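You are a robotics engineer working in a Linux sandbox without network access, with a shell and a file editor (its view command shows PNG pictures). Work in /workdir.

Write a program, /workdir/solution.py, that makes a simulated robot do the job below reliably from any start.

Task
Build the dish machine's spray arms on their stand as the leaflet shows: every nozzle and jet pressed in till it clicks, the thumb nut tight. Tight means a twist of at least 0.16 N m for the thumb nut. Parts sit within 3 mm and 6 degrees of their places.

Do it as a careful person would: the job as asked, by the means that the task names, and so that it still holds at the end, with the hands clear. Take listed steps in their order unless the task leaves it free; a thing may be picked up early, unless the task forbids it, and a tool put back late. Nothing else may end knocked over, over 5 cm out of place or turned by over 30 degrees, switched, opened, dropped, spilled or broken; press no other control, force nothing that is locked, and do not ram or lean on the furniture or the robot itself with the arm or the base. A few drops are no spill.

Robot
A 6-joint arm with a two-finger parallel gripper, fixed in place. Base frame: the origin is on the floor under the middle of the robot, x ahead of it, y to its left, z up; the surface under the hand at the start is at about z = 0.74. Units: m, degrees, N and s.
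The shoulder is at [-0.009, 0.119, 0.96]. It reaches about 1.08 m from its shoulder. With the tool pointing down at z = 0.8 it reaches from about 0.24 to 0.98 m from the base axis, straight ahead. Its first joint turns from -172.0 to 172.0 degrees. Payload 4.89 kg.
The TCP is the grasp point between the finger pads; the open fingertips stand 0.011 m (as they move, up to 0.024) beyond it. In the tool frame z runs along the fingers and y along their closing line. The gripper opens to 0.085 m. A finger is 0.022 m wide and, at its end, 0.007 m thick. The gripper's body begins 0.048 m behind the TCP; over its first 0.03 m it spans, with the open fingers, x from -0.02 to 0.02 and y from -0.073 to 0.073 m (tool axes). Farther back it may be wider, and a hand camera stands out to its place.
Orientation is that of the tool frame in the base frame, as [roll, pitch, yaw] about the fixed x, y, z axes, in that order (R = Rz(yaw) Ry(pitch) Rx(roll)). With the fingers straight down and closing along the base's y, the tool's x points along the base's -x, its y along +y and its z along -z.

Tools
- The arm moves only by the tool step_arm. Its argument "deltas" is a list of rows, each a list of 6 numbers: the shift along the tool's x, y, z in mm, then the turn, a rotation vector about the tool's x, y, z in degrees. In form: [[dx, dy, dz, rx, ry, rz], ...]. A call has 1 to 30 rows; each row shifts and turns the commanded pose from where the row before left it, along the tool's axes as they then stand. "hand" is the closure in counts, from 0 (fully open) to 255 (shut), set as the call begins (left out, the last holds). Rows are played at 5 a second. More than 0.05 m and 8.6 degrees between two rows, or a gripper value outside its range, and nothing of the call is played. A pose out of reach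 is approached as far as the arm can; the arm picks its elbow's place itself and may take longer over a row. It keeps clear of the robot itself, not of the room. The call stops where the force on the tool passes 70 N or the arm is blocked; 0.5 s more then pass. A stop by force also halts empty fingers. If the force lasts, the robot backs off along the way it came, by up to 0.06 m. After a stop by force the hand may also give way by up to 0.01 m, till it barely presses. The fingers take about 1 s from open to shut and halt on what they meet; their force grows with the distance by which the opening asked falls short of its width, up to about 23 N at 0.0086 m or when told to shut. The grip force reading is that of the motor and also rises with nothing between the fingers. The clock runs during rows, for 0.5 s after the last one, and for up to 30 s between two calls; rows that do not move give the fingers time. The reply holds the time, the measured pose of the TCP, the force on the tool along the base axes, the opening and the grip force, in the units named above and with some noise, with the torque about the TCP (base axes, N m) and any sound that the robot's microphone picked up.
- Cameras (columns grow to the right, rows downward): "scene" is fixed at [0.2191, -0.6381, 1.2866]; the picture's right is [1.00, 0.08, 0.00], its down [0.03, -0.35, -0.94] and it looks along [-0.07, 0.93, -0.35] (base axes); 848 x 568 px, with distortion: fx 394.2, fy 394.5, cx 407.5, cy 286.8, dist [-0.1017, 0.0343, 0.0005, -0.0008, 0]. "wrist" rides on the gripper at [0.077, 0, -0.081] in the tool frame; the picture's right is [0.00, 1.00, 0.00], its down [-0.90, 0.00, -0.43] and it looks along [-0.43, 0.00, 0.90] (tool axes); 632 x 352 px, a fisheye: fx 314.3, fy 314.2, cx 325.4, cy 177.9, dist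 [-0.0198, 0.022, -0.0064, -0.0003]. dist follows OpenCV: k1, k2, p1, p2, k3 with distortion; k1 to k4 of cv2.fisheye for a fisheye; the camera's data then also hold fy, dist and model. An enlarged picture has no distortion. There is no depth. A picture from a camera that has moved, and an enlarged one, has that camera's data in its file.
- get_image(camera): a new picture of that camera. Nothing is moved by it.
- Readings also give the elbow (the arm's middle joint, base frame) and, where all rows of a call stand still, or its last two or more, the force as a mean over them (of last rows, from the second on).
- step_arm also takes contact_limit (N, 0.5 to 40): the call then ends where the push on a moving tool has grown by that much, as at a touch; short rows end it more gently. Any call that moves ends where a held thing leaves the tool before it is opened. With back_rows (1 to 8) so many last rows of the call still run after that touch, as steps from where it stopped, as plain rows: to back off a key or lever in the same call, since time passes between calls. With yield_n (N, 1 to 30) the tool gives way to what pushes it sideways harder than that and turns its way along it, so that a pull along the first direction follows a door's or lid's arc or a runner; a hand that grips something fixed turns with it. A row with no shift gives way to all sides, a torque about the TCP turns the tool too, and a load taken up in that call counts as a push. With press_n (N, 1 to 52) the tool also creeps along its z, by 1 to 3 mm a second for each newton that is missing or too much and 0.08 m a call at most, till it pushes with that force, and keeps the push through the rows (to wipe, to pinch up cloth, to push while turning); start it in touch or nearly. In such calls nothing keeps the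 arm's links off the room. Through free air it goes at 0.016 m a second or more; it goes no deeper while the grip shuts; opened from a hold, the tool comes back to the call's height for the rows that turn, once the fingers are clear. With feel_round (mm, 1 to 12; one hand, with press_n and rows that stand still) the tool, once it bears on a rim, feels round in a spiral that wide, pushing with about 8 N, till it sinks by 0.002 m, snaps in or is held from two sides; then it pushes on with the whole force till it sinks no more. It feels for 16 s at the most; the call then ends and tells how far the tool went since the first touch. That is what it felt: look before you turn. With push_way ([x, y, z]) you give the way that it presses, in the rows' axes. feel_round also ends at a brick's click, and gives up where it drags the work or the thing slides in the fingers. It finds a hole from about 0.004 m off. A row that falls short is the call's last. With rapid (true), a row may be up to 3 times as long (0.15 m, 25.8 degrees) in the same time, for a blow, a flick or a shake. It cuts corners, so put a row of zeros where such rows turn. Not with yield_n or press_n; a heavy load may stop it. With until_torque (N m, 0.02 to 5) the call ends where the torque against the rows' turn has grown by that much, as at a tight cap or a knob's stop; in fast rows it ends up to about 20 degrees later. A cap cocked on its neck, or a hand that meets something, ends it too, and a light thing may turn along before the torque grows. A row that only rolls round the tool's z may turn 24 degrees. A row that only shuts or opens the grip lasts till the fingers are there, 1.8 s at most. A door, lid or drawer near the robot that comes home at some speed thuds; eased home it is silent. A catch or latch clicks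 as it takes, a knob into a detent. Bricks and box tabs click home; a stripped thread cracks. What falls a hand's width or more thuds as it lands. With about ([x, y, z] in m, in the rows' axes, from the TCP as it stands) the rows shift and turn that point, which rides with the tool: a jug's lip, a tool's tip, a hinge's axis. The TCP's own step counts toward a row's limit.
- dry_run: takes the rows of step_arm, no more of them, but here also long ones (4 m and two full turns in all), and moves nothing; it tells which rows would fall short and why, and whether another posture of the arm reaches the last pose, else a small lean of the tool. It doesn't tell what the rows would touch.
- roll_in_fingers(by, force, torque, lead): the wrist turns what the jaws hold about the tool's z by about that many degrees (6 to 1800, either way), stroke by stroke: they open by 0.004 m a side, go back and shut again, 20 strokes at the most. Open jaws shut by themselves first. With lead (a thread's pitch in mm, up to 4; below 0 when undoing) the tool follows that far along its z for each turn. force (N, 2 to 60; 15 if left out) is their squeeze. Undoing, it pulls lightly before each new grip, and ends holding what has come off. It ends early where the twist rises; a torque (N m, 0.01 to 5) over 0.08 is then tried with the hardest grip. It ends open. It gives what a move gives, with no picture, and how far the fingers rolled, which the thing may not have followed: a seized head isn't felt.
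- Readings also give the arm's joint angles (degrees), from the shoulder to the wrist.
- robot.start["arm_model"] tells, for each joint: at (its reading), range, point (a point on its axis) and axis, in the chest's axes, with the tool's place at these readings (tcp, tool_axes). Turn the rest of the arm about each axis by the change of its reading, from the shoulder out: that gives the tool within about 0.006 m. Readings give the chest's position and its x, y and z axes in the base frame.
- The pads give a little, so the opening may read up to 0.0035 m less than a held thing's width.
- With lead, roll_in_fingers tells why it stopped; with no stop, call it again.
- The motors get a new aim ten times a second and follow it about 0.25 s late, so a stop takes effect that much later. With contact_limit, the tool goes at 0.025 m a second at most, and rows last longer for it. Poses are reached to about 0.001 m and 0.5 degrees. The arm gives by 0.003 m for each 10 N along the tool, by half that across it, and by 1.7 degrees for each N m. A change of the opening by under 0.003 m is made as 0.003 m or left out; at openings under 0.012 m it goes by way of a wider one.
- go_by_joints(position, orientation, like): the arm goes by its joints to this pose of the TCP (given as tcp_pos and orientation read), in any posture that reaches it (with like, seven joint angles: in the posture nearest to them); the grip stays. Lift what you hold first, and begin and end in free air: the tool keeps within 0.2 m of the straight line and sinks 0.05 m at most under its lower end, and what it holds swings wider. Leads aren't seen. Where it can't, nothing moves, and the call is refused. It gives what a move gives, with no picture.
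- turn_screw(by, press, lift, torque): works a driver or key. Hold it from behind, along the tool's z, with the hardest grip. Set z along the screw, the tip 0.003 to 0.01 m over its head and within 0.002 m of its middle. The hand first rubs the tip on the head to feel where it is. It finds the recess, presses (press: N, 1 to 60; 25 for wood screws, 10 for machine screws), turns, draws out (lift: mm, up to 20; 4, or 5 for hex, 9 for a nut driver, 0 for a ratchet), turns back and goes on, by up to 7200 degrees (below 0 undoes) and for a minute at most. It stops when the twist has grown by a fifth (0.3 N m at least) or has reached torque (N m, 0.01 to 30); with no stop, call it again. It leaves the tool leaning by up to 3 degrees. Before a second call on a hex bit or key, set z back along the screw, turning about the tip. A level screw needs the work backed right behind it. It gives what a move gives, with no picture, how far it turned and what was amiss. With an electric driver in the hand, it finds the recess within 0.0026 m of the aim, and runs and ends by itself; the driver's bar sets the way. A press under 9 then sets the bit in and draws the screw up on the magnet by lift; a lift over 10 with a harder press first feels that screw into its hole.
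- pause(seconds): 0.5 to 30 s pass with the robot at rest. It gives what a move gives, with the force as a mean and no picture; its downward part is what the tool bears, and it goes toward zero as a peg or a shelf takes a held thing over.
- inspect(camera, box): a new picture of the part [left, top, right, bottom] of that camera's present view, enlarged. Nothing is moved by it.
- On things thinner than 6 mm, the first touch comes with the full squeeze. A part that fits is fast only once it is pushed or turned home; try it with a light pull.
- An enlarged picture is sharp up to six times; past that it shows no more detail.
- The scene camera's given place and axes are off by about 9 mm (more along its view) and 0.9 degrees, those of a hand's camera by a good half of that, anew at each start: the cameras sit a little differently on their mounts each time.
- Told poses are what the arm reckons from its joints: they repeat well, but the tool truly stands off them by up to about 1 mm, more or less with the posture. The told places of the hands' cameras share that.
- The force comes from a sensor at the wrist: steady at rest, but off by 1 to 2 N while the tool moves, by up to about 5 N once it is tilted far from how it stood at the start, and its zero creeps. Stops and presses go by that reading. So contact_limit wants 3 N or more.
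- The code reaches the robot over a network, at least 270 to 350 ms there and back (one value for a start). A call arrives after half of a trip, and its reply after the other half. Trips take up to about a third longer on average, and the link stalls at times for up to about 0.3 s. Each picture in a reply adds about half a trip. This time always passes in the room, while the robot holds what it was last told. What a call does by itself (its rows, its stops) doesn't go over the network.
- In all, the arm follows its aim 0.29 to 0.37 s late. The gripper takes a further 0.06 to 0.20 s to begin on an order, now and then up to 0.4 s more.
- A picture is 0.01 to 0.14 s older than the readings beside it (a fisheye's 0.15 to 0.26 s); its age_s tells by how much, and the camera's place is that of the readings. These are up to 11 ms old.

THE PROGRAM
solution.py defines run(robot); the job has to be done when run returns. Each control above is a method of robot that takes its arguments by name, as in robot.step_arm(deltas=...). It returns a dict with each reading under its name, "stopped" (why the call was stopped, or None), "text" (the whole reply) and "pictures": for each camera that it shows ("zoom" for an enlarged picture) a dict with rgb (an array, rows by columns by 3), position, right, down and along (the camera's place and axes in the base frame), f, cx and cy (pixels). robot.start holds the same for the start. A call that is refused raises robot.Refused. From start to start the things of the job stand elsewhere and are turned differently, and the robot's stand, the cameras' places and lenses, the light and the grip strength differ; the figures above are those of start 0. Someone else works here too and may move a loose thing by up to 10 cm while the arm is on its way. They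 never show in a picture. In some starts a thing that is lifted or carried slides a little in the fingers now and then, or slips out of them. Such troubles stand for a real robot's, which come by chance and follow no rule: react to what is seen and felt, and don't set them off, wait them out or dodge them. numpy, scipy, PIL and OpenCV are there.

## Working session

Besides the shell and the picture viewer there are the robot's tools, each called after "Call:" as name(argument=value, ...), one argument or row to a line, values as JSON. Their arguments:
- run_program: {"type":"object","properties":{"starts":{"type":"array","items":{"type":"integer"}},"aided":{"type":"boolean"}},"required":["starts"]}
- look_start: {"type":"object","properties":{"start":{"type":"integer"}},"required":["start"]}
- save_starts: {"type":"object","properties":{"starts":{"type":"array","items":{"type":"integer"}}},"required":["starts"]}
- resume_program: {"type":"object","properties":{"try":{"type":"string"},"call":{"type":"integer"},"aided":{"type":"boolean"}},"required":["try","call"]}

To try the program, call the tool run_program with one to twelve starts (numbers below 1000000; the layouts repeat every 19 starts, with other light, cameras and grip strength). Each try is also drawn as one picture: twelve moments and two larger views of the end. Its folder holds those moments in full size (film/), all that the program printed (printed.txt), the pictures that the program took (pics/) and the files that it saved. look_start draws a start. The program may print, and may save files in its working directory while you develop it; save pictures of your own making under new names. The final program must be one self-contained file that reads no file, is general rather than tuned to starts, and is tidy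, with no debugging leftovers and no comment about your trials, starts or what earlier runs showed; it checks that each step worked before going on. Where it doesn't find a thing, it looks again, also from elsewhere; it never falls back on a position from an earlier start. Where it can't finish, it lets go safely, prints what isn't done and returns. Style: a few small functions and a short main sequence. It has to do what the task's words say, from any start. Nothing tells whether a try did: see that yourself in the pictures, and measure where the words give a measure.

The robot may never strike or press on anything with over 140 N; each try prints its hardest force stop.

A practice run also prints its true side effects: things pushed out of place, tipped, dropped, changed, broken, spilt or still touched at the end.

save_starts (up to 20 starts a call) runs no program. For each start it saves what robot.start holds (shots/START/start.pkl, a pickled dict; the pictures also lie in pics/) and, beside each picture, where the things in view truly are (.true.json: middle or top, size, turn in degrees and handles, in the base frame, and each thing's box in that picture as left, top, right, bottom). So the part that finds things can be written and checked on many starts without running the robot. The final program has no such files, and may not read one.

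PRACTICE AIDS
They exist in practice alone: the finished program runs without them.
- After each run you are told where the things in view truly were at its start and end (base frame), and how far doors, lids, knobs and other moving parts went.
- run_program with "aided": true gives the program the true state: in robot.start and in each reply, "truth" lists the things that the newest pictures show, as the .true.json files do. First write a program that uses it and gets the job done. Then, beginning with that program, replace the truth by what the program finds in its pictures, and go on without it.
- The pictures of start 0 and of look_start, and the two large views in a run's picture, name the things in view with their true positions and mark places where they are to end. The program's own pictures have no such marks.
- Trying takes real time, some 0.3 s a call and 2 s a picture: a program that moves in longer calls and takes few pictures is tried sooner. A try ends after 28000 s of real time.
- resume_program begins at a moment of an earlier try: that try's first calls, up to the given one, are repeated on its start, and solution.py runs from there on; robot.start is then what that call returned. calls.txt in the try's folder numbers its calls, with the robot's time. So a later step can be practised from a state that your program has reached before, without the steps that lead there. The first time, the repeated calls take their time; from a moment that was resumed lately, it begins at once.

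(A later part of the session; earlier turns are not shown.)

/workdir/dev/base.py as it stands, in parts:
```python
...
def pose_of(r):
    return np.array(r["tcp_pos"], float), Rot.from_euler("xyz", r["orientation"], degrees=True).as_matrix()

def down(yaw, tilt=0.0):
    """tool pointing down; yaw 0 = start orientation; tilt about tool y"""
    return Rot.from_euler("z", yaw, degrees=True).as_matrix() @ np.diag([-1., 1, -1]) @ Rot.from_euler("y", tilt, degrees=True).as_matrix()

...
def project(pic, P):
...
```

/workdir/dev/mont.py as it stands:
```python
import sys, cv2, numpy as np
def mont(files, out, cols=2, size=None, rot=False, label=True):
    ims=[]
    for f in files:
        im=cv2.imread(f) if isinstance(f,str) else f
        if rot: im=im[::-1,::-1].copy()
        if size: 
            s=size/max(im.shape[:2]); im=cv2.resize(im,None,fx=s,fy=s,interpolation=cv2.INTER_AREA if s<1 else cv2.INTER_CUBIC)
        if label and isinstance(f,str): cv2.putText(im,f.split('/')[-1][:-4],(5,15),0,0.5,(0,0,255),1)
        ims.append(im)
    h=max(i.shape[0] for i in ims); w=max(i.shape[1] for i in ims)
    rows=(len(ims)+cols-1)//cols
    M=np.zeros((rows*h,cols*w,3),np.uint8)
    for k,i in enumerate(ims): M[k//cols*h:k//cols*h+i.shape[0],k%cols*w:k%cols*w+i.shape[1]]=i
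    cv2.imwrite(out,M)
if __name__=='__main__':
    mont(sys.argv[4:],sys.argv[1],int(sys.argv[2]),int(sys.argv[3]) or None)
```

View /workdir/v/a.png

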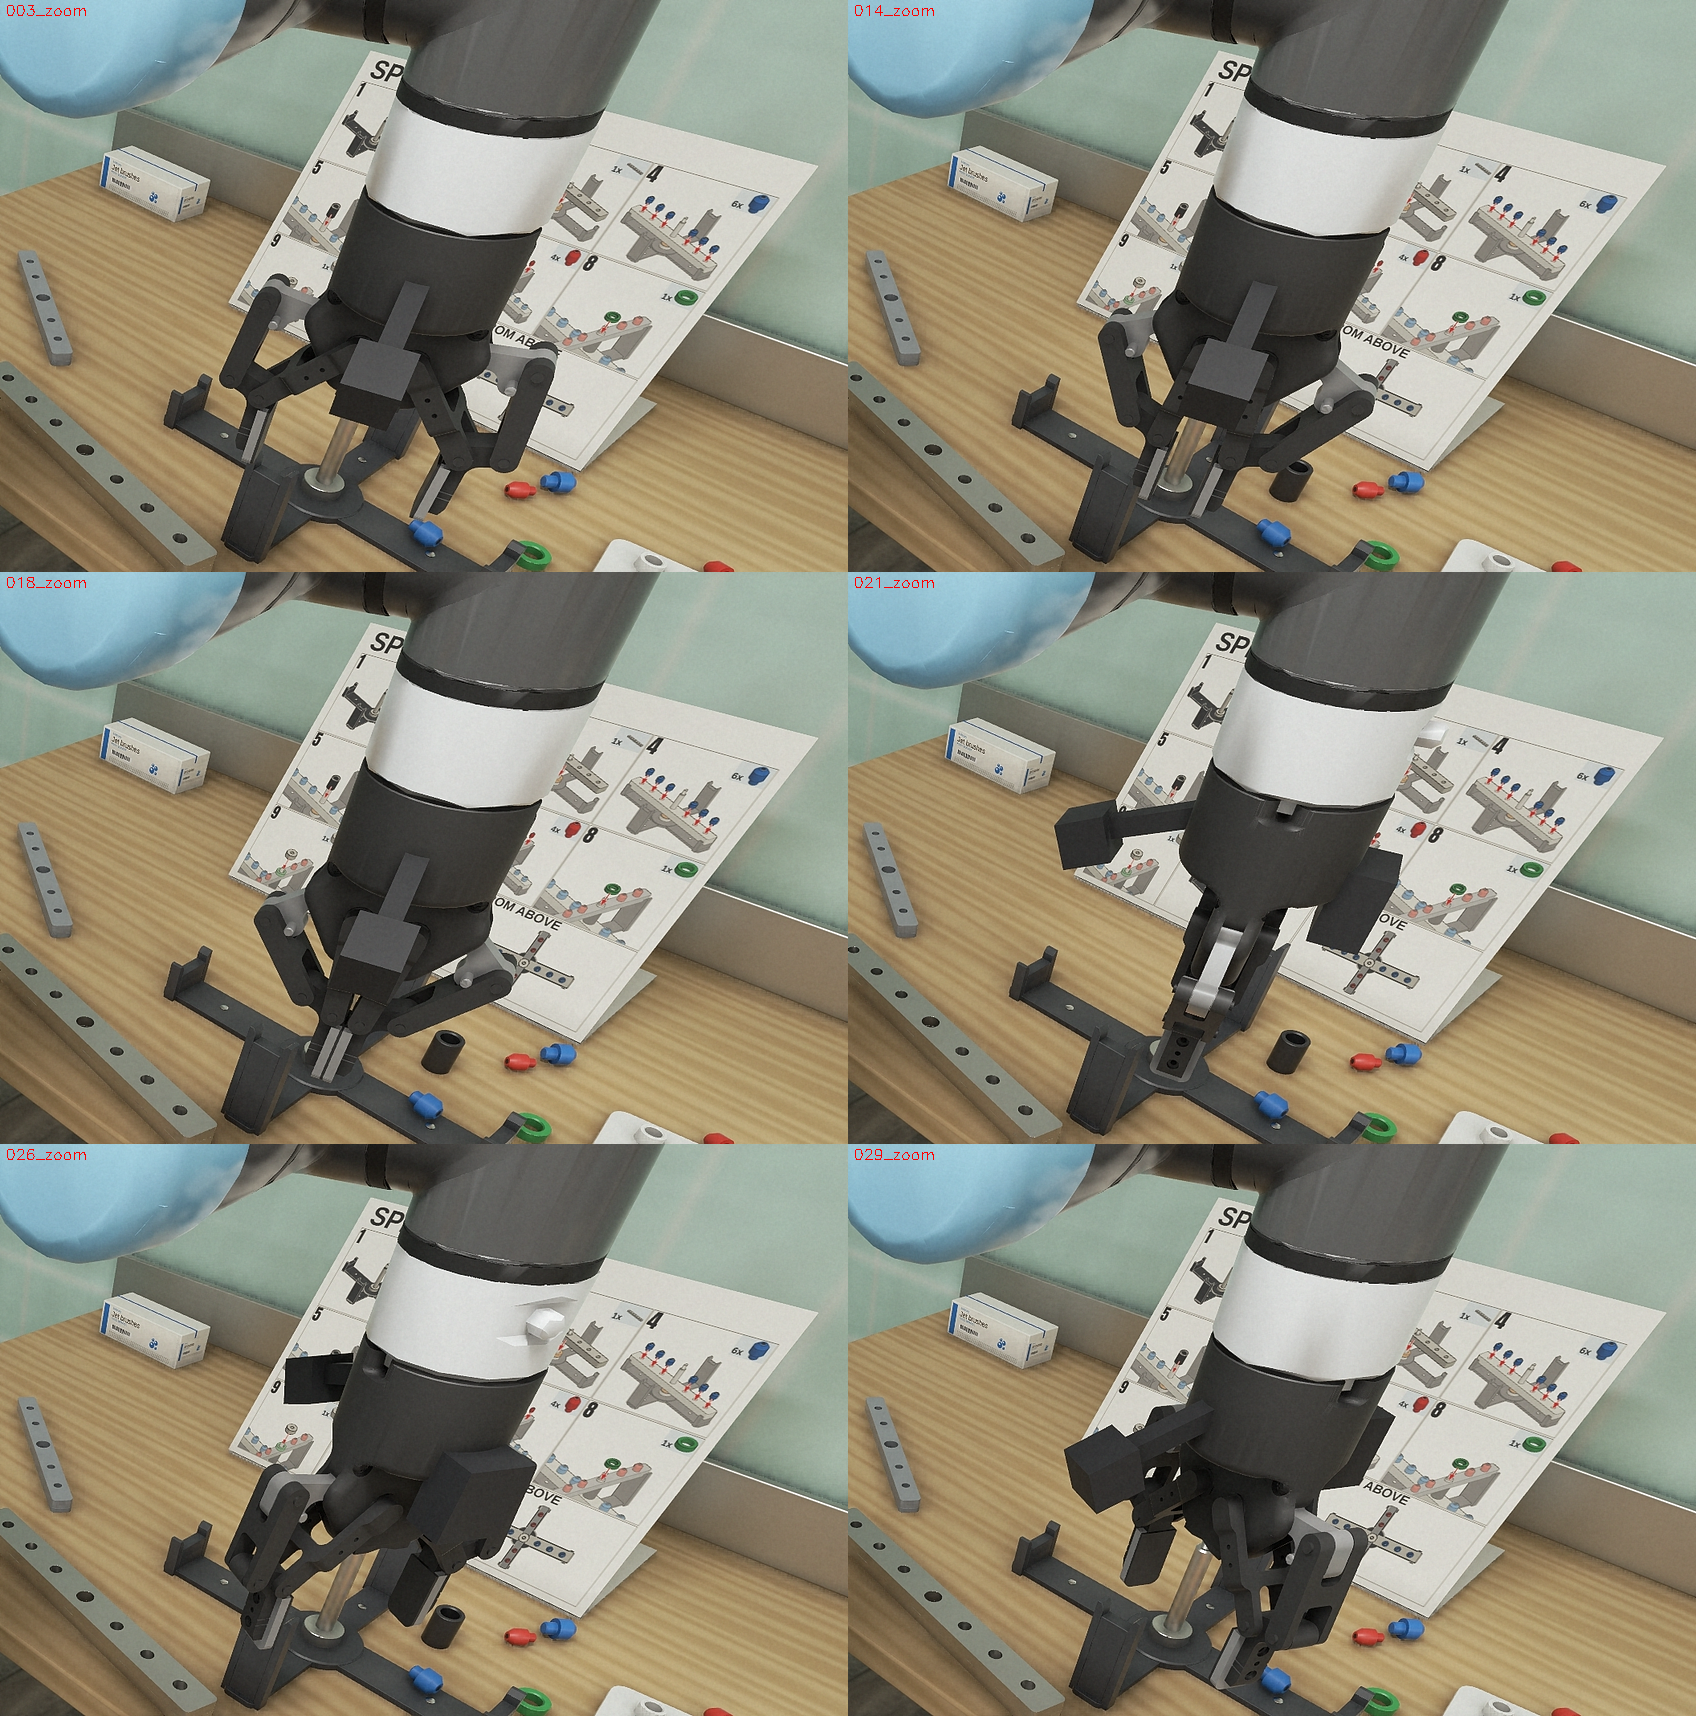

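View /workdir/v/b.png

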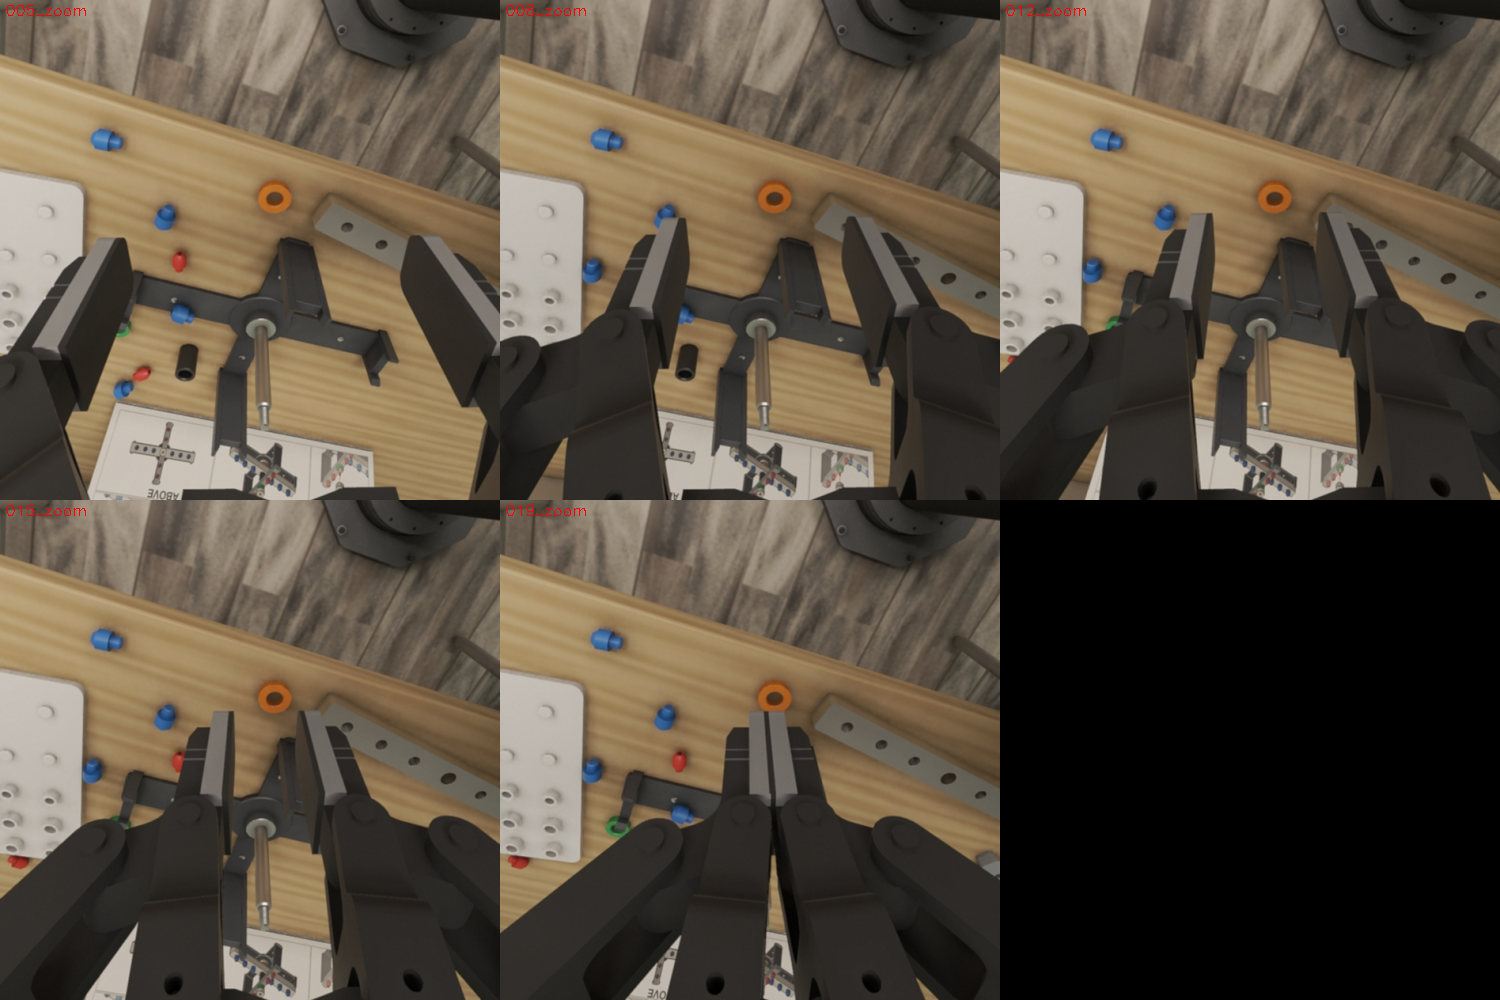

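View /workdir/v/c.png

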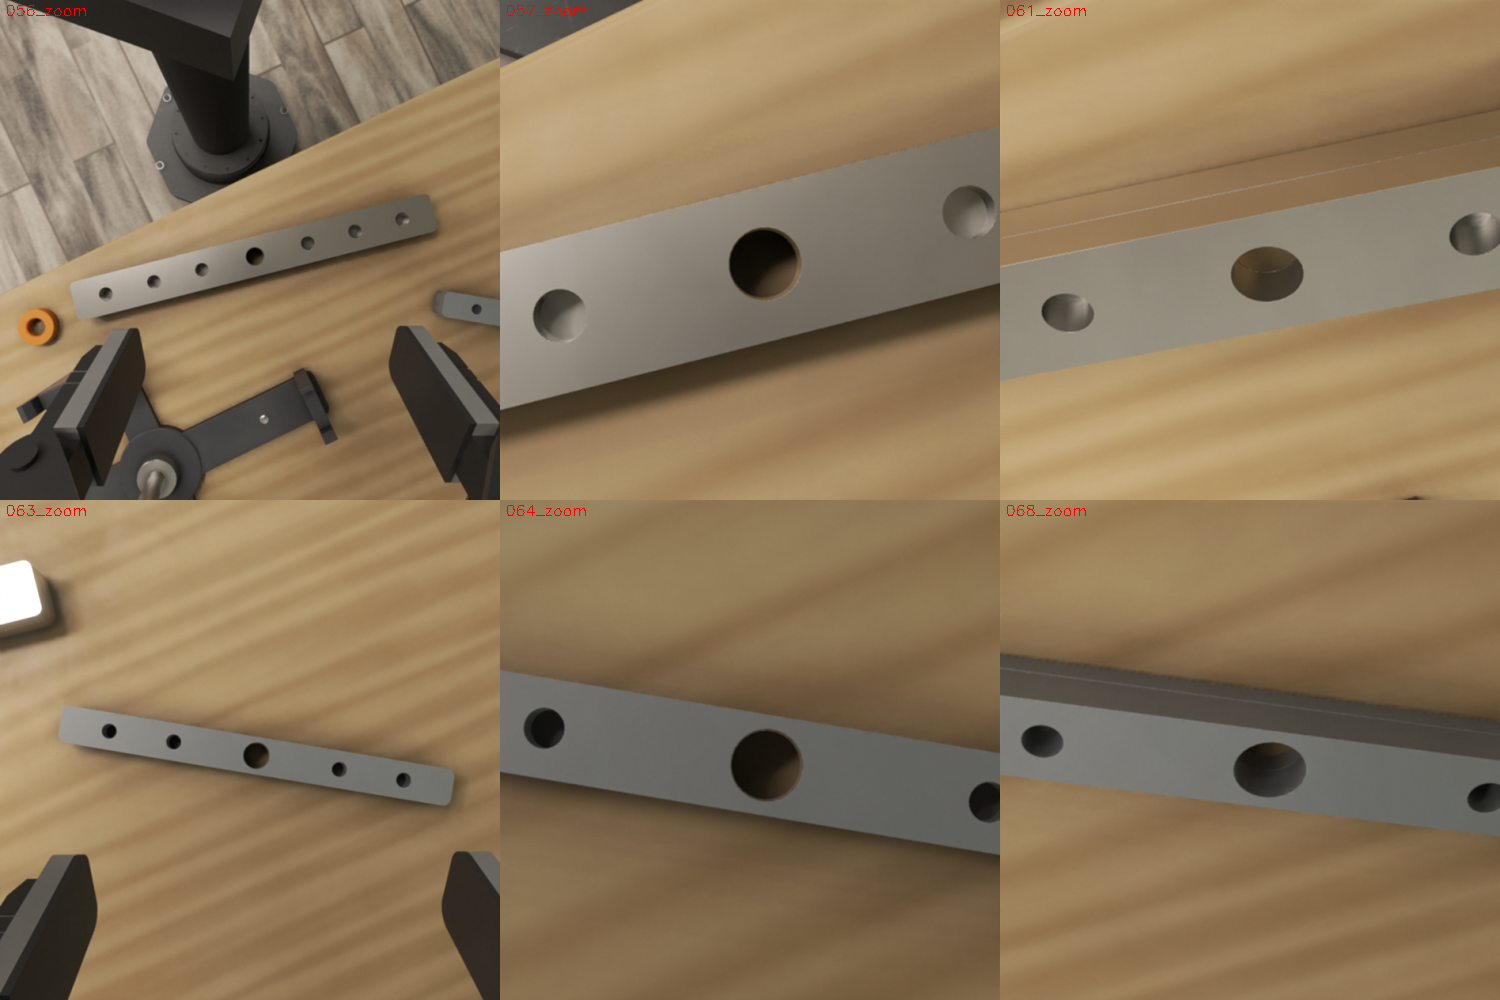

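```bash
cd /workdir; cat > dev/tools.py <<'EOF'
import json, cv2, numpy as np, sys, pickle, glob
sys.path.insert(0,'/workdir/dev')
from base import project, pose_of, Rot
from mont import mont
def load(path):
    path=path.replace('.png','')
    d=json.load(open(path+'.json'))
    for k in ('position','right','down','along','dist'):
        if k in d: d[k]=np.array(d[k],float)
    d['rgb']=cv2.imread(path+'.png')[...,::-1].copy()
    return d
def boxedges(lo,hi):
    C=np.array([[x,y,z] for x in (lo[0],hi[0]) for y in (lo[1],hi[1]) for z in (lo[2],hi[2])],float)
    return [C[[i,j]] for i in range(8) for j in range(i+1,8) if bin(i^j).count('1')==1]
def circle(c,r,n=48):
    t=np.linspace(0,2*np.pi,n); return np.array(c)+np.stack([r*np.cos(t),r*np.sin(t),0*t],1)
def draw(im,pic,lines,col=(0,255,0),sh=(0,0),s=1):
    for L in lines:
        uv=(project(pic,L)+sh+0.5)*s-0.5
        cv2.polylines(im,[np.round(uv*16).astype(np.int32)],False,col,1,cv2.LINE_AA,4)
def ray(pic,u,v):
    d=pic['right']*(u-pic['cx'])/pic['f']+pic['down']*(v-pic['cy'])/pic['f']+pic['along']; return d/np.linalg.norm(d)
def tri(obs):
    A=np.zeros((3,3));b=np.zeros(3)
    for pic,u,v in obs:
        d=ray(pic,u,v);M=np.eye(3)-np.outer(d,d);A+=M;b+=M@pic['position']
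    return np.linalg.solve(A,b)
def onz(pic,u,v,z):
    d=ray(pic,u,v); return pic['position']+d*(z-pic['position'][2])/d[2]
EOF
python3 - <<'EOF'
import sys; sys.path.insert(0,'dev')
from tools import *
out=[]
def model(w):
    h=w/2; j=0.037-(0.085-w)/2; dz=np.sqrt(0.0575**2-j*j)-0.044; tip=0.011+dz
    L=[]
    for s in (1,-1):
        L+=boxedges([-0.011,s*h,tip-0.0375],[0.011,s*(h+0.007),tip])
        L+=boxedges([-0.008,s*(h+0.007),tip-0.0375],[0.008,s*(h+0.014),tip-0.008])
        L+=boxedges([-0.0195,s*(h+0.001),tip-0.06],[0.0195,s*(h+0.033),tip-0.038])
    L+=boxedges([-0.02,-0.073,-0.1],[0.02,0.073,-0.048])
    L+=[circle([0,0,z],0.0375) for z in (-0.1,-0.142)]
    Rc=np.array([[0,1,0],[-0.9028,0,-0.43],[-0.43,0,0.9028]]).T
    C=[e@Rc.T+[0.077,0,-0.081] for e in boxedges([-0.013,-0.012,-0.024],[0.013,0.012,0.0])]
    C+=boxedges([-0.062,-0.022,-0.115],[-0.04,0.022,-0.073])
    return L,C
for k in (0,6,10,12):
    r,pic=pickle.load(open(f'runs/006_start7/g{k}.pkl','rb')); p,R=pose_of(r)
    im=np.clip((pic['rgb'][...,::-1]/255.)**0.6*255,0,255).astype(np.uint8).copy(); L,C=model(r['gripper_width'])
    if k==0: print(project(pic,p+R@[0,0,0.024]))
    sh=np.array([0,0.])
    rr,pp=pickle.load(open(f'runs/006_start7/g8.pkl','rb')); p2,R2=pose_of(rr); sh=np.array([324,503])-project(pp,p2+R2@[0,0,0.024])[0]
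    draw(im,pic,[e@R.T+p for e in L],sh=sh); draw(im,pic,[e@R.T+p for e in C],(0,0,255),sh=sh); out.append(im[130:570,170:620])
print(sh)
mont(out,'v/a.png',2,700)
EOF
```

```text
[[331.88550976 479.76849252]]
[-7.88550976 23.23150748]
```

View /workdir/v/a.png

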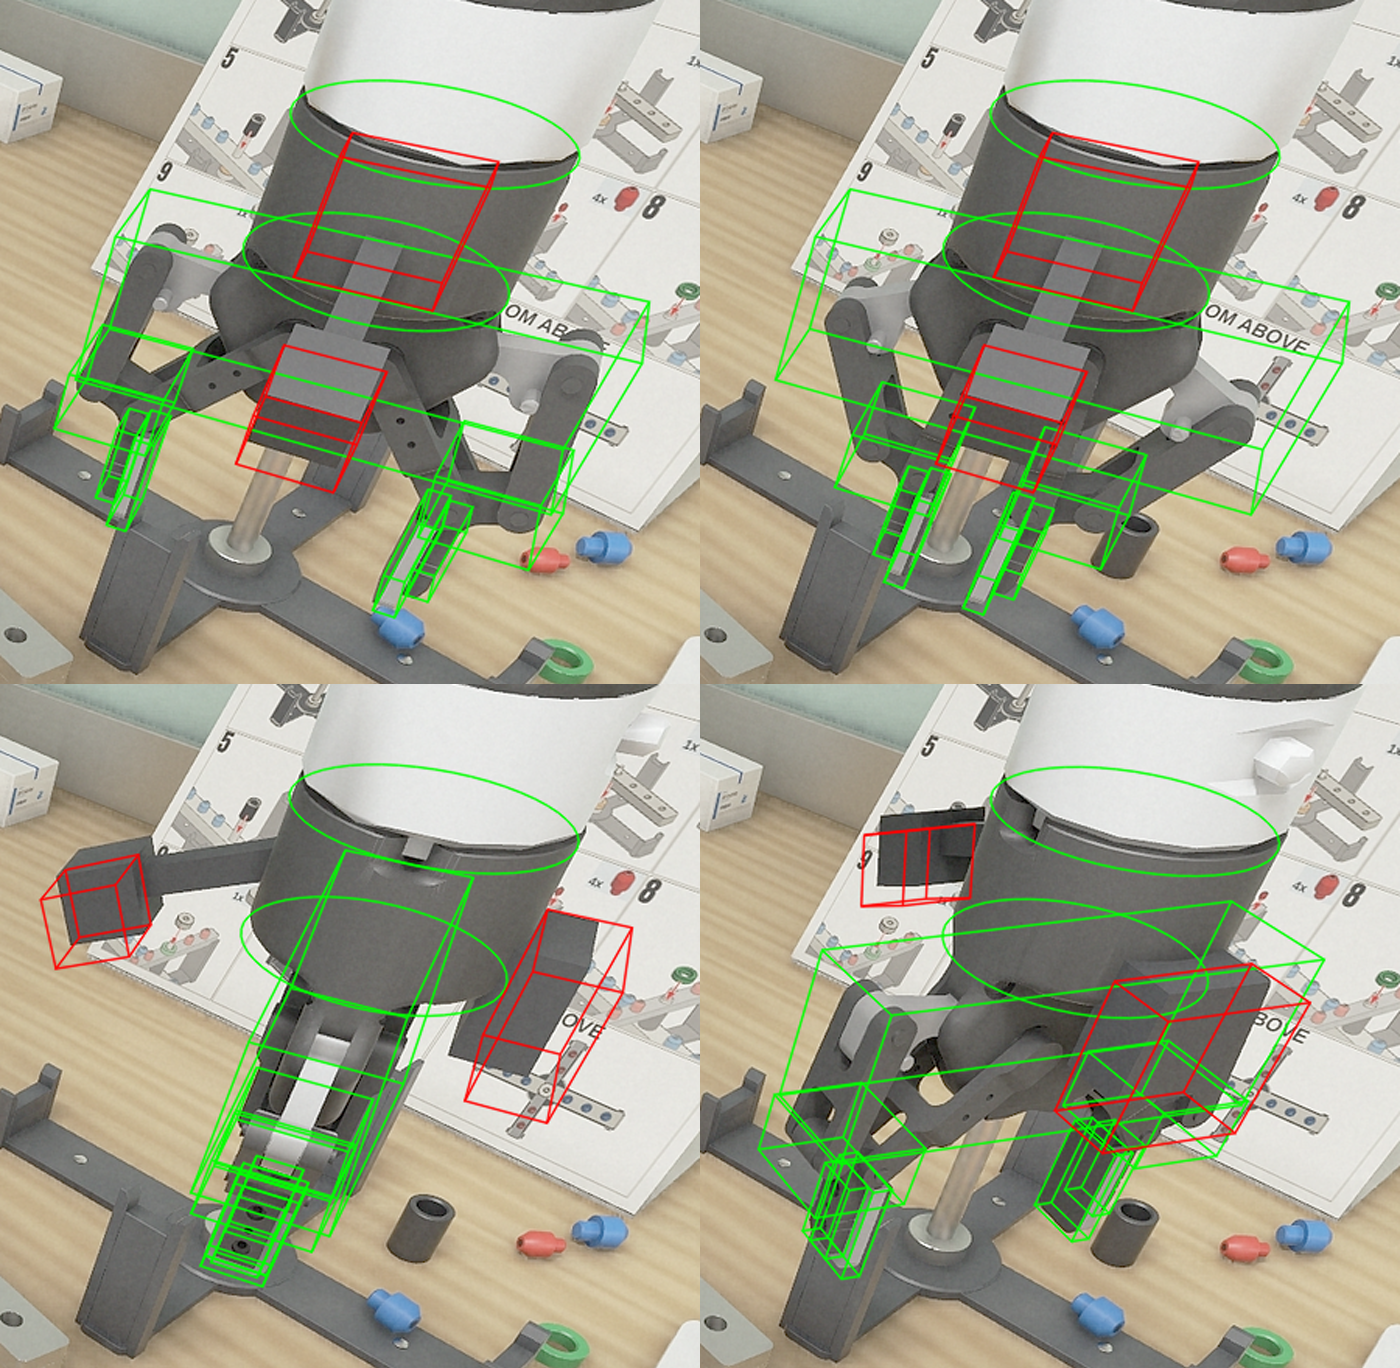

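```bash
cd /workdir
python3 - <<'EOF'
import sys; sys.path.insert(0,'dev')
from tools import *
from scipy.optimize import least_squares
P={k:load('runs/004_start6/pics/%03d_zoom'%k) for k in (13,14,19,20,25,26)}
o=632
obs={'sN':[(13,322,214),(14,964-o,20),(25,422,283)],'sF':[(13,325,413),(14,970-o,600),(25,227,283),(26,676-o,1475-1264)],
'sL':[(13,177,315),(19,179,276),(25,325,147)],'sR':[(13,469,312),(19,468,276)],
'top':[(14,970-o,300),(20,973-o,1224-o),(19,324.5,409.5),(25,327,423)],
'collar':[(14,967.5-o,310),(20,968-o,855-o),(26,972.5-o,1508-1264)],
'hub':[(14,968-o,310),(20,970-o,815-o),(26,975-o,1468-1264)],
'shoulder':[(14,970-o,302),(20,971-o,1152-o),(26,976-o,1822-1264)]}
def corr(pic,c):
    Rm=np.stack([pic['right'],pic['down'],pic['along']],1); R2=Rm@Rot.from_rotvec(c[3:]).as_matrix()
    return dict(pic,position=pic['position']+Rm@c[:3],right=R2[:,0],down=R2[:,1],along=R2[:,2])
def res(c):
    r=[]
    for n,ob in obs.items():
        O=[(corr(P[k],c),u,v) for k,u,v in ob]; X=tri(O)
        for p,u,v in O: r+=list((project(p,X)[0]-[u,v])/p['f']*300)
    return np.r_[r,c[:3]*50,c[3:]*30]
s=least_squares(res,np.zeros(6),x_scale=0.01); c=s.x; print(c[:3]*1000,np.degrees(c[3:]),np.round(s.fun,1))
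for n,ob in obs.items(): print(n,np.round(tri([(corr(P[k],c),u,v) for k,u,v in ob])*1000,1))
pickle.dump({k:corr(p,c) for k,p in P.items()},open('dev/p6.pkl','wb'))
EOF
```

```text
[-0.18228202 -0.91561147 -2.60508726] [0.34149003 0.19081065 0.24209419] [ 0.2 -0.1 -0.2  0.1  0.   0.  -0.1  0.1  0.1 -0.1  0.   0.2  0.1 -0.2
  0.2  0.1  0.   0.2  0.5 -0.3 -0.1  0.   0.1  0.  -0.1  0.  -0.3  0.
  0.2 -0.4 -0.2  0.3 -0.2 -0.2  0.2  0.  -0.2 -0.  -0.  -0.5  0.1  0.1
 -0.4 -0.1 -0.2  0.2  0.1 -0.2  0.1  0.2 -0.  -0.  -0.1  0.2  0.1  0.1]
sN [ 493.7 -200.3  747. ]
sF [ 644.7 -199.3  746.2]
sL [ 569.9 -310.8  745.5]
sR [568.8 -89.7 747.3]
top [ 569.2 -200.7  865.3]
collar [ 569.3 -200.   758.8]
hub [ 568.8 -199.5  744.1]
shoulder [ 569.4 -200.6  848.1]
```

```bash
cd /workdir; cat > dev/ov1.py <<'EOF'
import sys; sys.path.insert(0,'dev')
from tools import *
P=pickle.load(open('dev/p6.pkl','rb'))
C=np.array([0.5693,-0.2002,0.7395]); Rz=Rot.from_euler('z',90.35,degrees=True).as_matrix()
def st(X): return (np.array(X)-C)@Rz*1000
o=632
# hand-picked corners
for name,ob in {'lowcheek tip a':[(13,82,281),(19,77,281)],'lowcheek tip b':[(13,83,351),(19,101,331)],'high cheek':[(13,289,97),(19,279,205)],'high cheek2':[(13,356,96),(19,372,206)],
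  'high seat':[(13,303,105),(19,297,170)],'high seat2':[(13,342,104),(19,355,170)]}.items():
    print(name,np.round(st(tri([(P[k],u,v) for k,u,v in ob])),1))
L=[]
L+=boxedges([-170,-19,0],[170,19,6])+boxedges([-14,-128,0],[14,128,6])
L+=[circle([0,0,z],r) for z,r in ((8,35),(0,35),(20,16),(8,16),(20,7.5),(107,7.5),(110,5),(126,5))]
for s in (1,-1):
    L+=boxedges([s*152,-19,6],[s*166,19,30])+boxedges([-13,s*110,6],[13,s*124,86])
    for t in (1,-1):
        L+=boxedges([s*152,t*19,6],[s*166,t*25,46])+boxedges([t*13,s*110,6],[t*19,s*124,98])
out=[]
for k,crop in ((13,(60,80,580,540)),(19,(60,80,590,480)),(25,(100,0,550,450)),(20,(140,40,540,632))):
    s=2; im=np.clip((P[k]['rgb'][...,::-1]/255.)**0.6*255,0,255).astype(np.uint8); im=cv2.resize(im,None,fx=s,fy=s,interpolation=cv2.INTER_CUBIC)
    draw(im,P[k],[e/1000@Rz.T+C for e in L],s=s); out.append(im[crop[1]*s:crop[3]*s,crop[0]*s:crop[2]*s])
mont(out,'v/a.png',2,900)
EOF
python3 dev/ov1.py
```

```text
lowcheek tip a [-166.5   24.    39.3]
lowcheek tip b [-166.7  -24.1   40.1]
high cheek [-19.  119.9 107.2]
high cheek2 [ 18.5 119.7 108.1]
high seat [-12.  124.5  86.2]
high seat2 [ 12.3 124.6  86.8]
```

View /workdir/v/a.png

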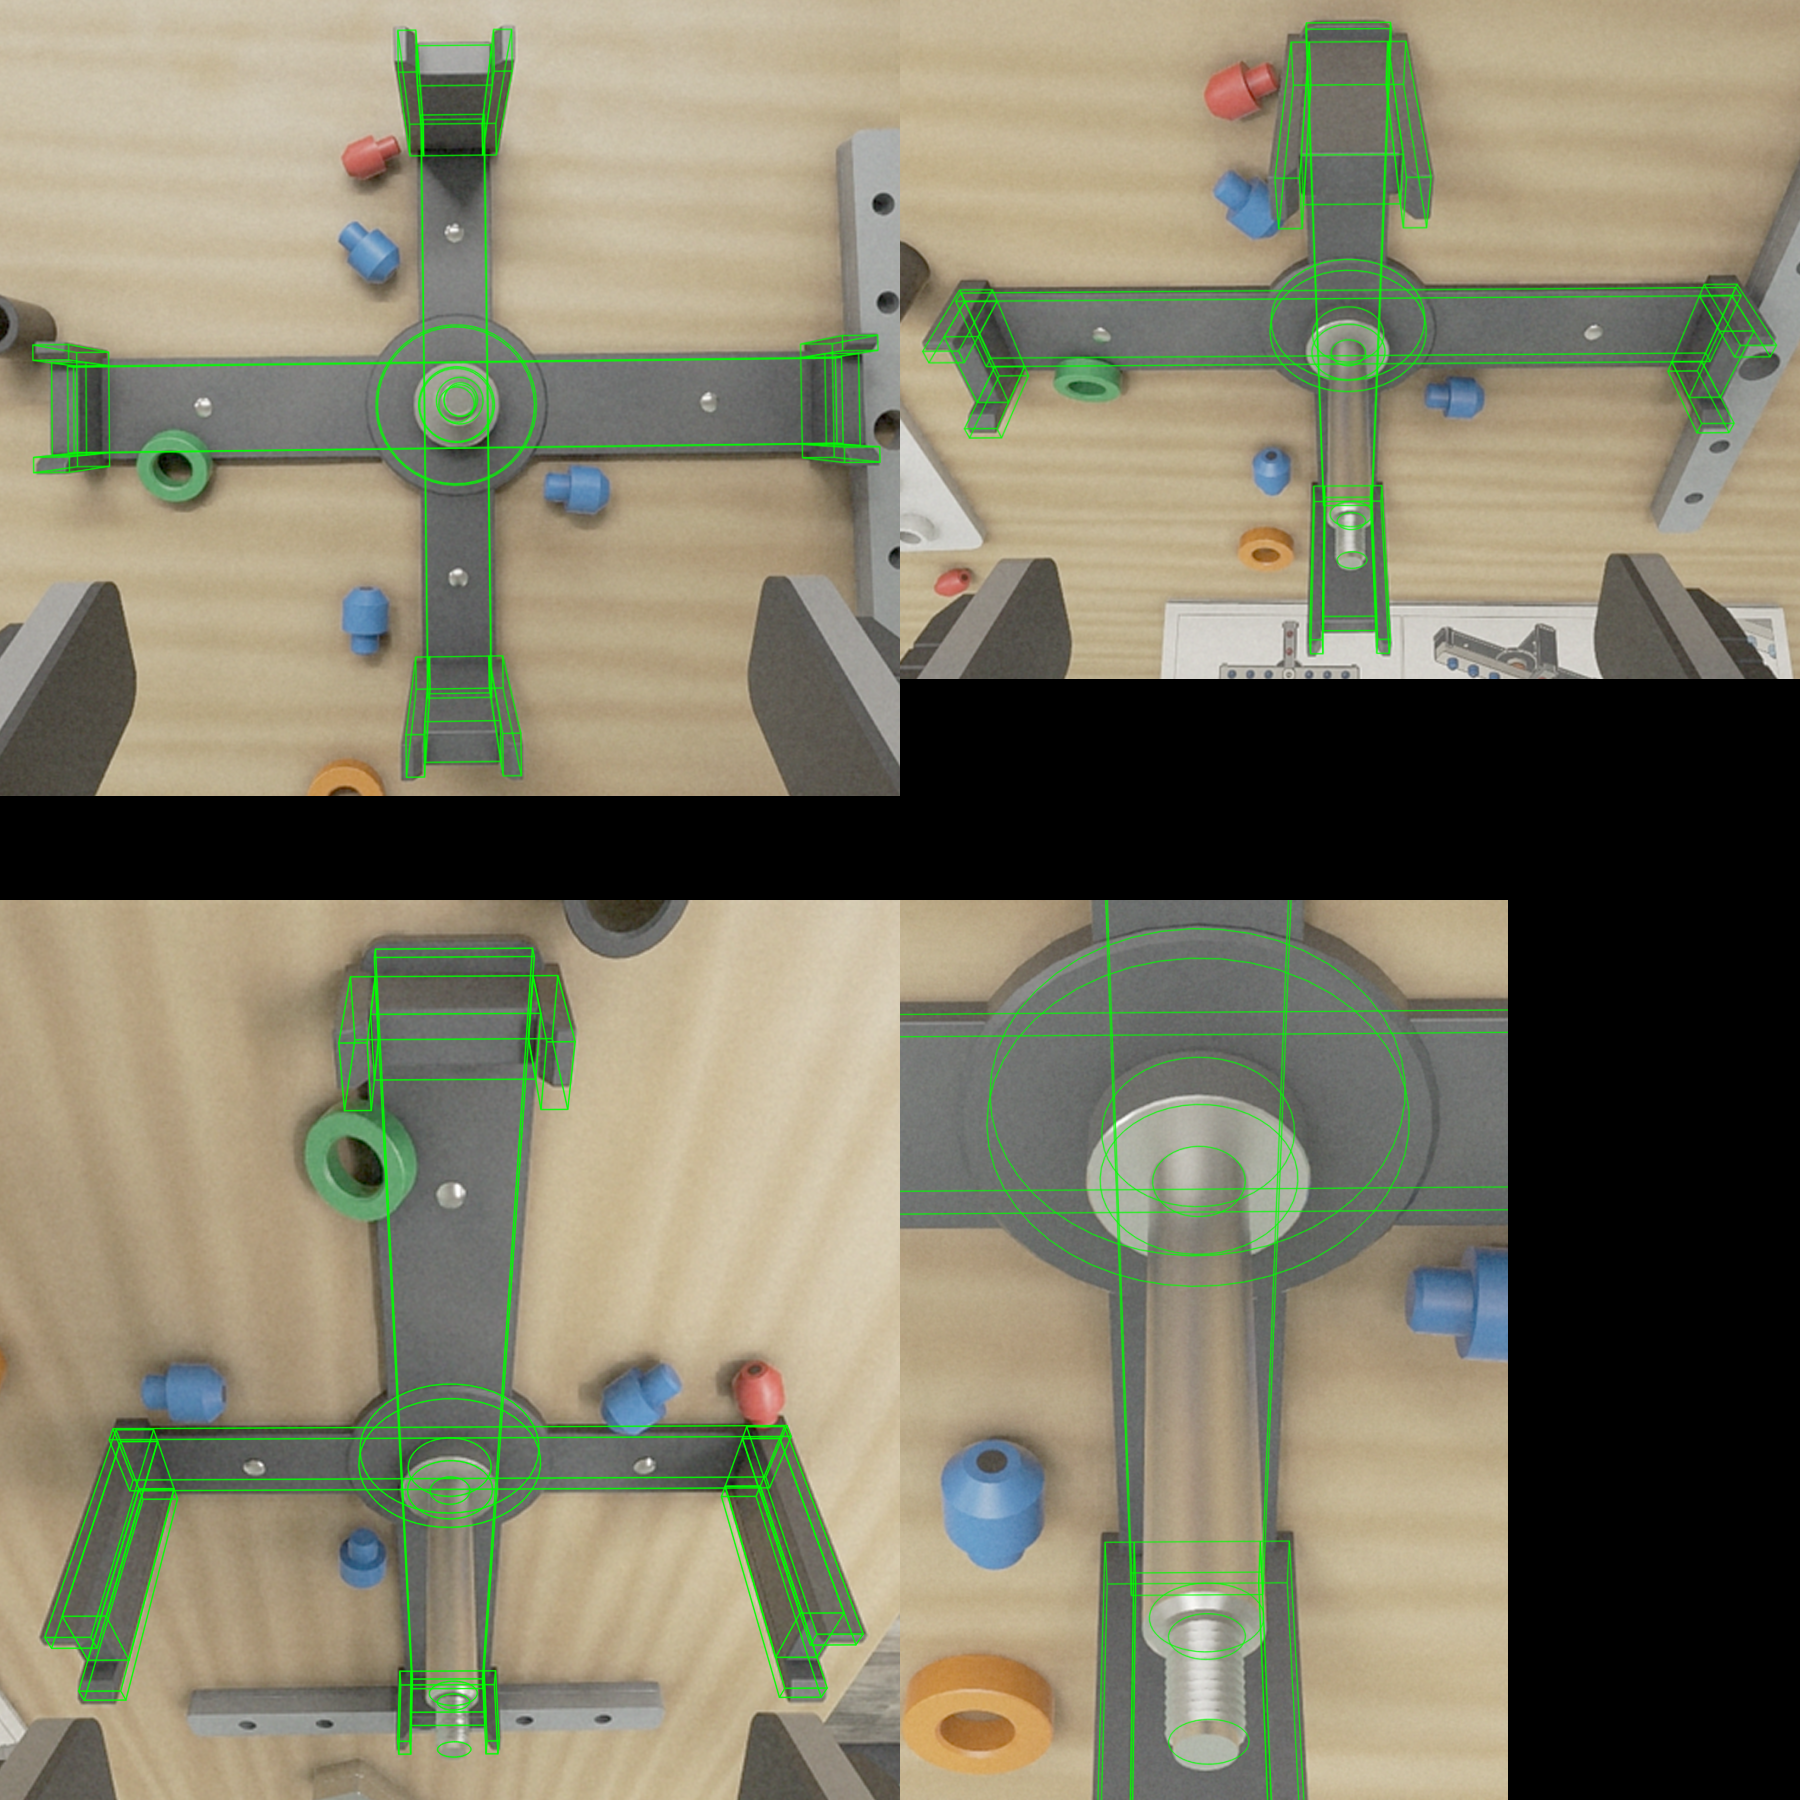

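```bash
cd /workdir; python3 - <<'EOF'
import sys; sys.path.insert(0,'dev')
from tools import *
np.set_printoptions(precision=1,suppress=True)
c=np.r_[np.array([-0.18,-0.92,-2.6])/1000,np.radians([0.341,0.191,0.242])]
def corr(pic,c):
    Rm=np.stack([pic['right'],pic['down'],pic['along']],1); R2=Rm@Rot.from_rotvec(c[3:]).as_matrix()
    return dict(pic,position=pic['position']+Rm@c[:3],right=R2[:,0],down=R2[:,1],along=R2[:,2])
L=lambda k: corr(load('runs/004_start6/pics/%03d_zoom'%k),c)
def prof(pic,mask,z):
    cs,_=cv2.findContours(mask.astype(np.uint8),cv2.RETR_EXTERNAL,cv2.CHAIN_APPROX_NONE); cc=max(cs,key=len)
    ap=cv2.approxPolyDP(cc,2.0,True)[:,0]; X=np.array([onz(pic,u,v,z) for u,v in ap])[:,:2]*1000
    ys,xs=np.nonzero(mask); A=np.array([onz(pic,u,v,z) for u,v in zip(xs[::20],ys[::20])])[:,:2]*1000
    m=A.mean(0); w,V=np.linalg.eigh(np.cov((A-m).T)); print(m, ((X-m)@V[:,::-1]).round(2).tolist())
p=L(37); I=p['rgb'].astype(int); prof(p,I[...,2]-I[...,0]>15,0.7497)
p=L(47); I=p['rgb'].astype(int); prof(p,I[...,0]-I[...,1]>70,0.7477)
p=L(57)
for n,a,b in (('flat',(821,980),(1074,985)),('flatv',(948,858),(948,1103)),('lobe',(903,859),(995,1101)),('hole',(905,982),(990,982))):
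    print(n,np.linalg.norm(onz(p,a[0]-632,a[1]-632,0.7577)-onz(p,b[0]-632,b[1]-632,0.7577))*1000)
p=L(13)
for n,a,b,z in (('bear',(236,545),(282,545),.7497),('bear in',(248,545),(270,545),.7497),('washer in',(149,350),(171,350),.753),('sleeve in',(41,267),(65,267),.7737)):
    print(n,np.linalg.norm(onz(p,*a,z)-onz(p,*b,z))*1000)
print('rinse holes',[onz(p,u,v,.7557)[:2]*1000 for u,v in ((570,197.5),(573,254.5),(576,327),(580,402))])
# board
a,b=L(67),L(72); R=Rot.from_euler('z',-88+90,degrees=True).as_matrix()
f=lambda X:((X-[0.599,-0.503,0.7397])@R*1000)
for n,u,v in (('peg1',(222,1421),(819,1428)),('peg2',(397,1412),(1057,1416)),('peg3',(305,1569),(937,1574)),('peg4',(408,1555),(1045,1563)),('s0',(193,1575),(825,1587)),('s1',(200,1700),(851,1660)),('s2',(311,1694),(945,1658)),('s3',(423,1689),(1040,1655)),('s4',(204,1814),(868,1709)),('s5',(317,1808),(950,1707)),('s6',(430,1803),(1033,1705))):
    print(n,f(tri([(a,u[0],u[1]-1264),(b,v[0]-632,v[1]-1264)])))
print([f(onz(b,u-632,v-1264,0.7497)) for u,v in ((882,1745),(954,1744),(1028,1742))])
print('edges',[f(onz(a,u,v-1264,0.7477)) for u,v in ((122,1400),(133,1650),(475,1400),(487,1650),(200,1346),(400,1335))],f(onz(b,920-632,1749-1264,0.7477)))
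print('socket dia',[np.linalg.norm(onz(a,u,v-1264,0.7577)-onz(a,u2,v-1264,0.7577))*1000 for u,u2,v in ((291,331,1694),(294,341,1808),(382,412,1412),(212,232,1421))])
# arms start 7
for k,z,pts in ((56,.762,((106,293),(154,281),(202,269),(255,256),(307,243),(355,231),(402,219))),(63,.756,((109,231),(174,242),(256,255),(339,269),(403,280)))):
    p=load('runs/006_start7/pics/%03d_zoom'%k); X=np.array([onz(p,u*1.264,v*1.264,z) for u,v in pts]); print(np.linalg.norm(X-X[len(X)//2],axis=1)*1000)
for k,z,prs in ((57,.762,((29+200,301,263),(33,87,315))),(64,.756,((231,302,265),(24,65,228)))):
    p=load('runs/006_start7/pics/%03d_zoom'%k); print([np.linalg.norm(onz(p,a*1.264,v*1.264,z)-onz(p,b*1.264,v*1.264,z))*1000 for a,b,v in prs])
# leaflet
a=corr(load('runs/003_start6/pics/006_zoom'),c); b=L(19); w=corr(load('runs/003_start6/pics/005_wrist'),c); s=load('runs/003_start6/pics/001_zoom')
print('foot',tri([(a,206,174),(b,217,1067-632)])*1000, onz(b,217,435,0.7397)*1000,onz(b,582,437,0.7397)*1000)
print('scene feet',onz(s,482,552,0.74)*1000,onz(s,113,345,0.74)*1000,'back',onz(s,580,449,0.74)*1000)
t=L(6); print('top',tri([(t,632-1035+632,632-137),(s,672,217)])*1000)
EOF
```

```text
[ 505.6 -621.4] [[-14.63, 4.67], [-15.0, -1.55], [-14.86, -3.88], [-14.51, -4.83], [-13.37, -5.75], [-5.06, -5.78], [-4.47, -9.79], [7.44, -10.06], [8.27, -8.75], [10.54, -6.8], [12.31, -5.72], [12.74, -5.11], [13.16, 0.09], [12.95, 4.81], [7.72, 9.82], [-4.23, 9.95], [-4.87, 5.87], [-13.15, 6.03]]
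[ 382.9 -594. ] [[-11.38, 3.79], [-11.6, -1.45], [-11.23, -4.36], [-6.57, -7.75], [-2.28, -7.69], [-1.77, -7.92], [-1.66, -7.67], [4.75, -7.65], [5.31, -2.49], [6.43, -3.75], [9.78, -4.27], [12.68, -4.43], [14.05, -3.06], [14.27, -0.03], [14.05, 3.04], [12.76, 4.23], [5.1, 4.16], [4.96, 7.58], [4.67, 7.79], [-5.98, 7.84], [-11.06, 4.33]]
flat 32.23481705852256
flatv 32.248167263766405
lobe 33.866797259060824
hole 10.828718206278202
bear 34.31713874550931
bear in 16.412543687724213
washer in 16.30606521304757
sleeve in 16.78495998035673
rinse holes [array([484.3, -16.2]), array([526.7, -14.5]), array([580.5, -12.9]), array([636. , -10.6])]
peg1 [-105.6  -36.6   11. ]
peg2 [-106.7   42.    10.9]
peg3 [-37.6  -1.7  11.7]
peg4 [-42.1  44.7  11.4]
s0 [-36.6 -50.2  16.8]
s1 [ 17.9 -49.5  16.5]
s2 [17.1 -0.9 17.2]
s3 [17.  47.9 16.8]
s4 [ 67.2 -49.2  17. ]
s5 [66.6 -0.2 17.1]
s6 [66.5 48.8 16.9]
[array([129.6, -50.5,  10. ]), array([130.2,   0.2,  10. ]), array([129.2,  52. ,  10. ])]
edges [array([-117.9,  -82.2,    8. ]), array([ -4. , -81.3,   8. ]), array([-112. ,   78.9,    8. ]), array([ 2.4, 79.6,  8. ]), array([-141.3,  -45.8,    8. ]), array([-143.1,   45.7,    8. ])] [141.4 -24.8   8. ]
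socket dia [np.float64(17.308788796859698), np.float64(20.307121733229124), np.float64(13.064247790673427), np.float64(8.669764811298368)]
[144.5  98.   51.5   0.   50.7  97.6 143.7]
[98.9 55.1  0.  55.8 98.7]
[np.float64(17.588682943642777), np.float64(13.154465678494821)]
[np.float64(17.510045336181612), np.float64(10.122922067200737)]
foot [ 802. -321.  748.] [ 816.1 -323.8  739.7] [823.9 111.1 739.7]
scene feet [ 788.5 -328.5  740. ] [796.6  83.1 740. ] back [ 968.9 -333.   740. ]
top [ 947.  -324.8  998.5]
```

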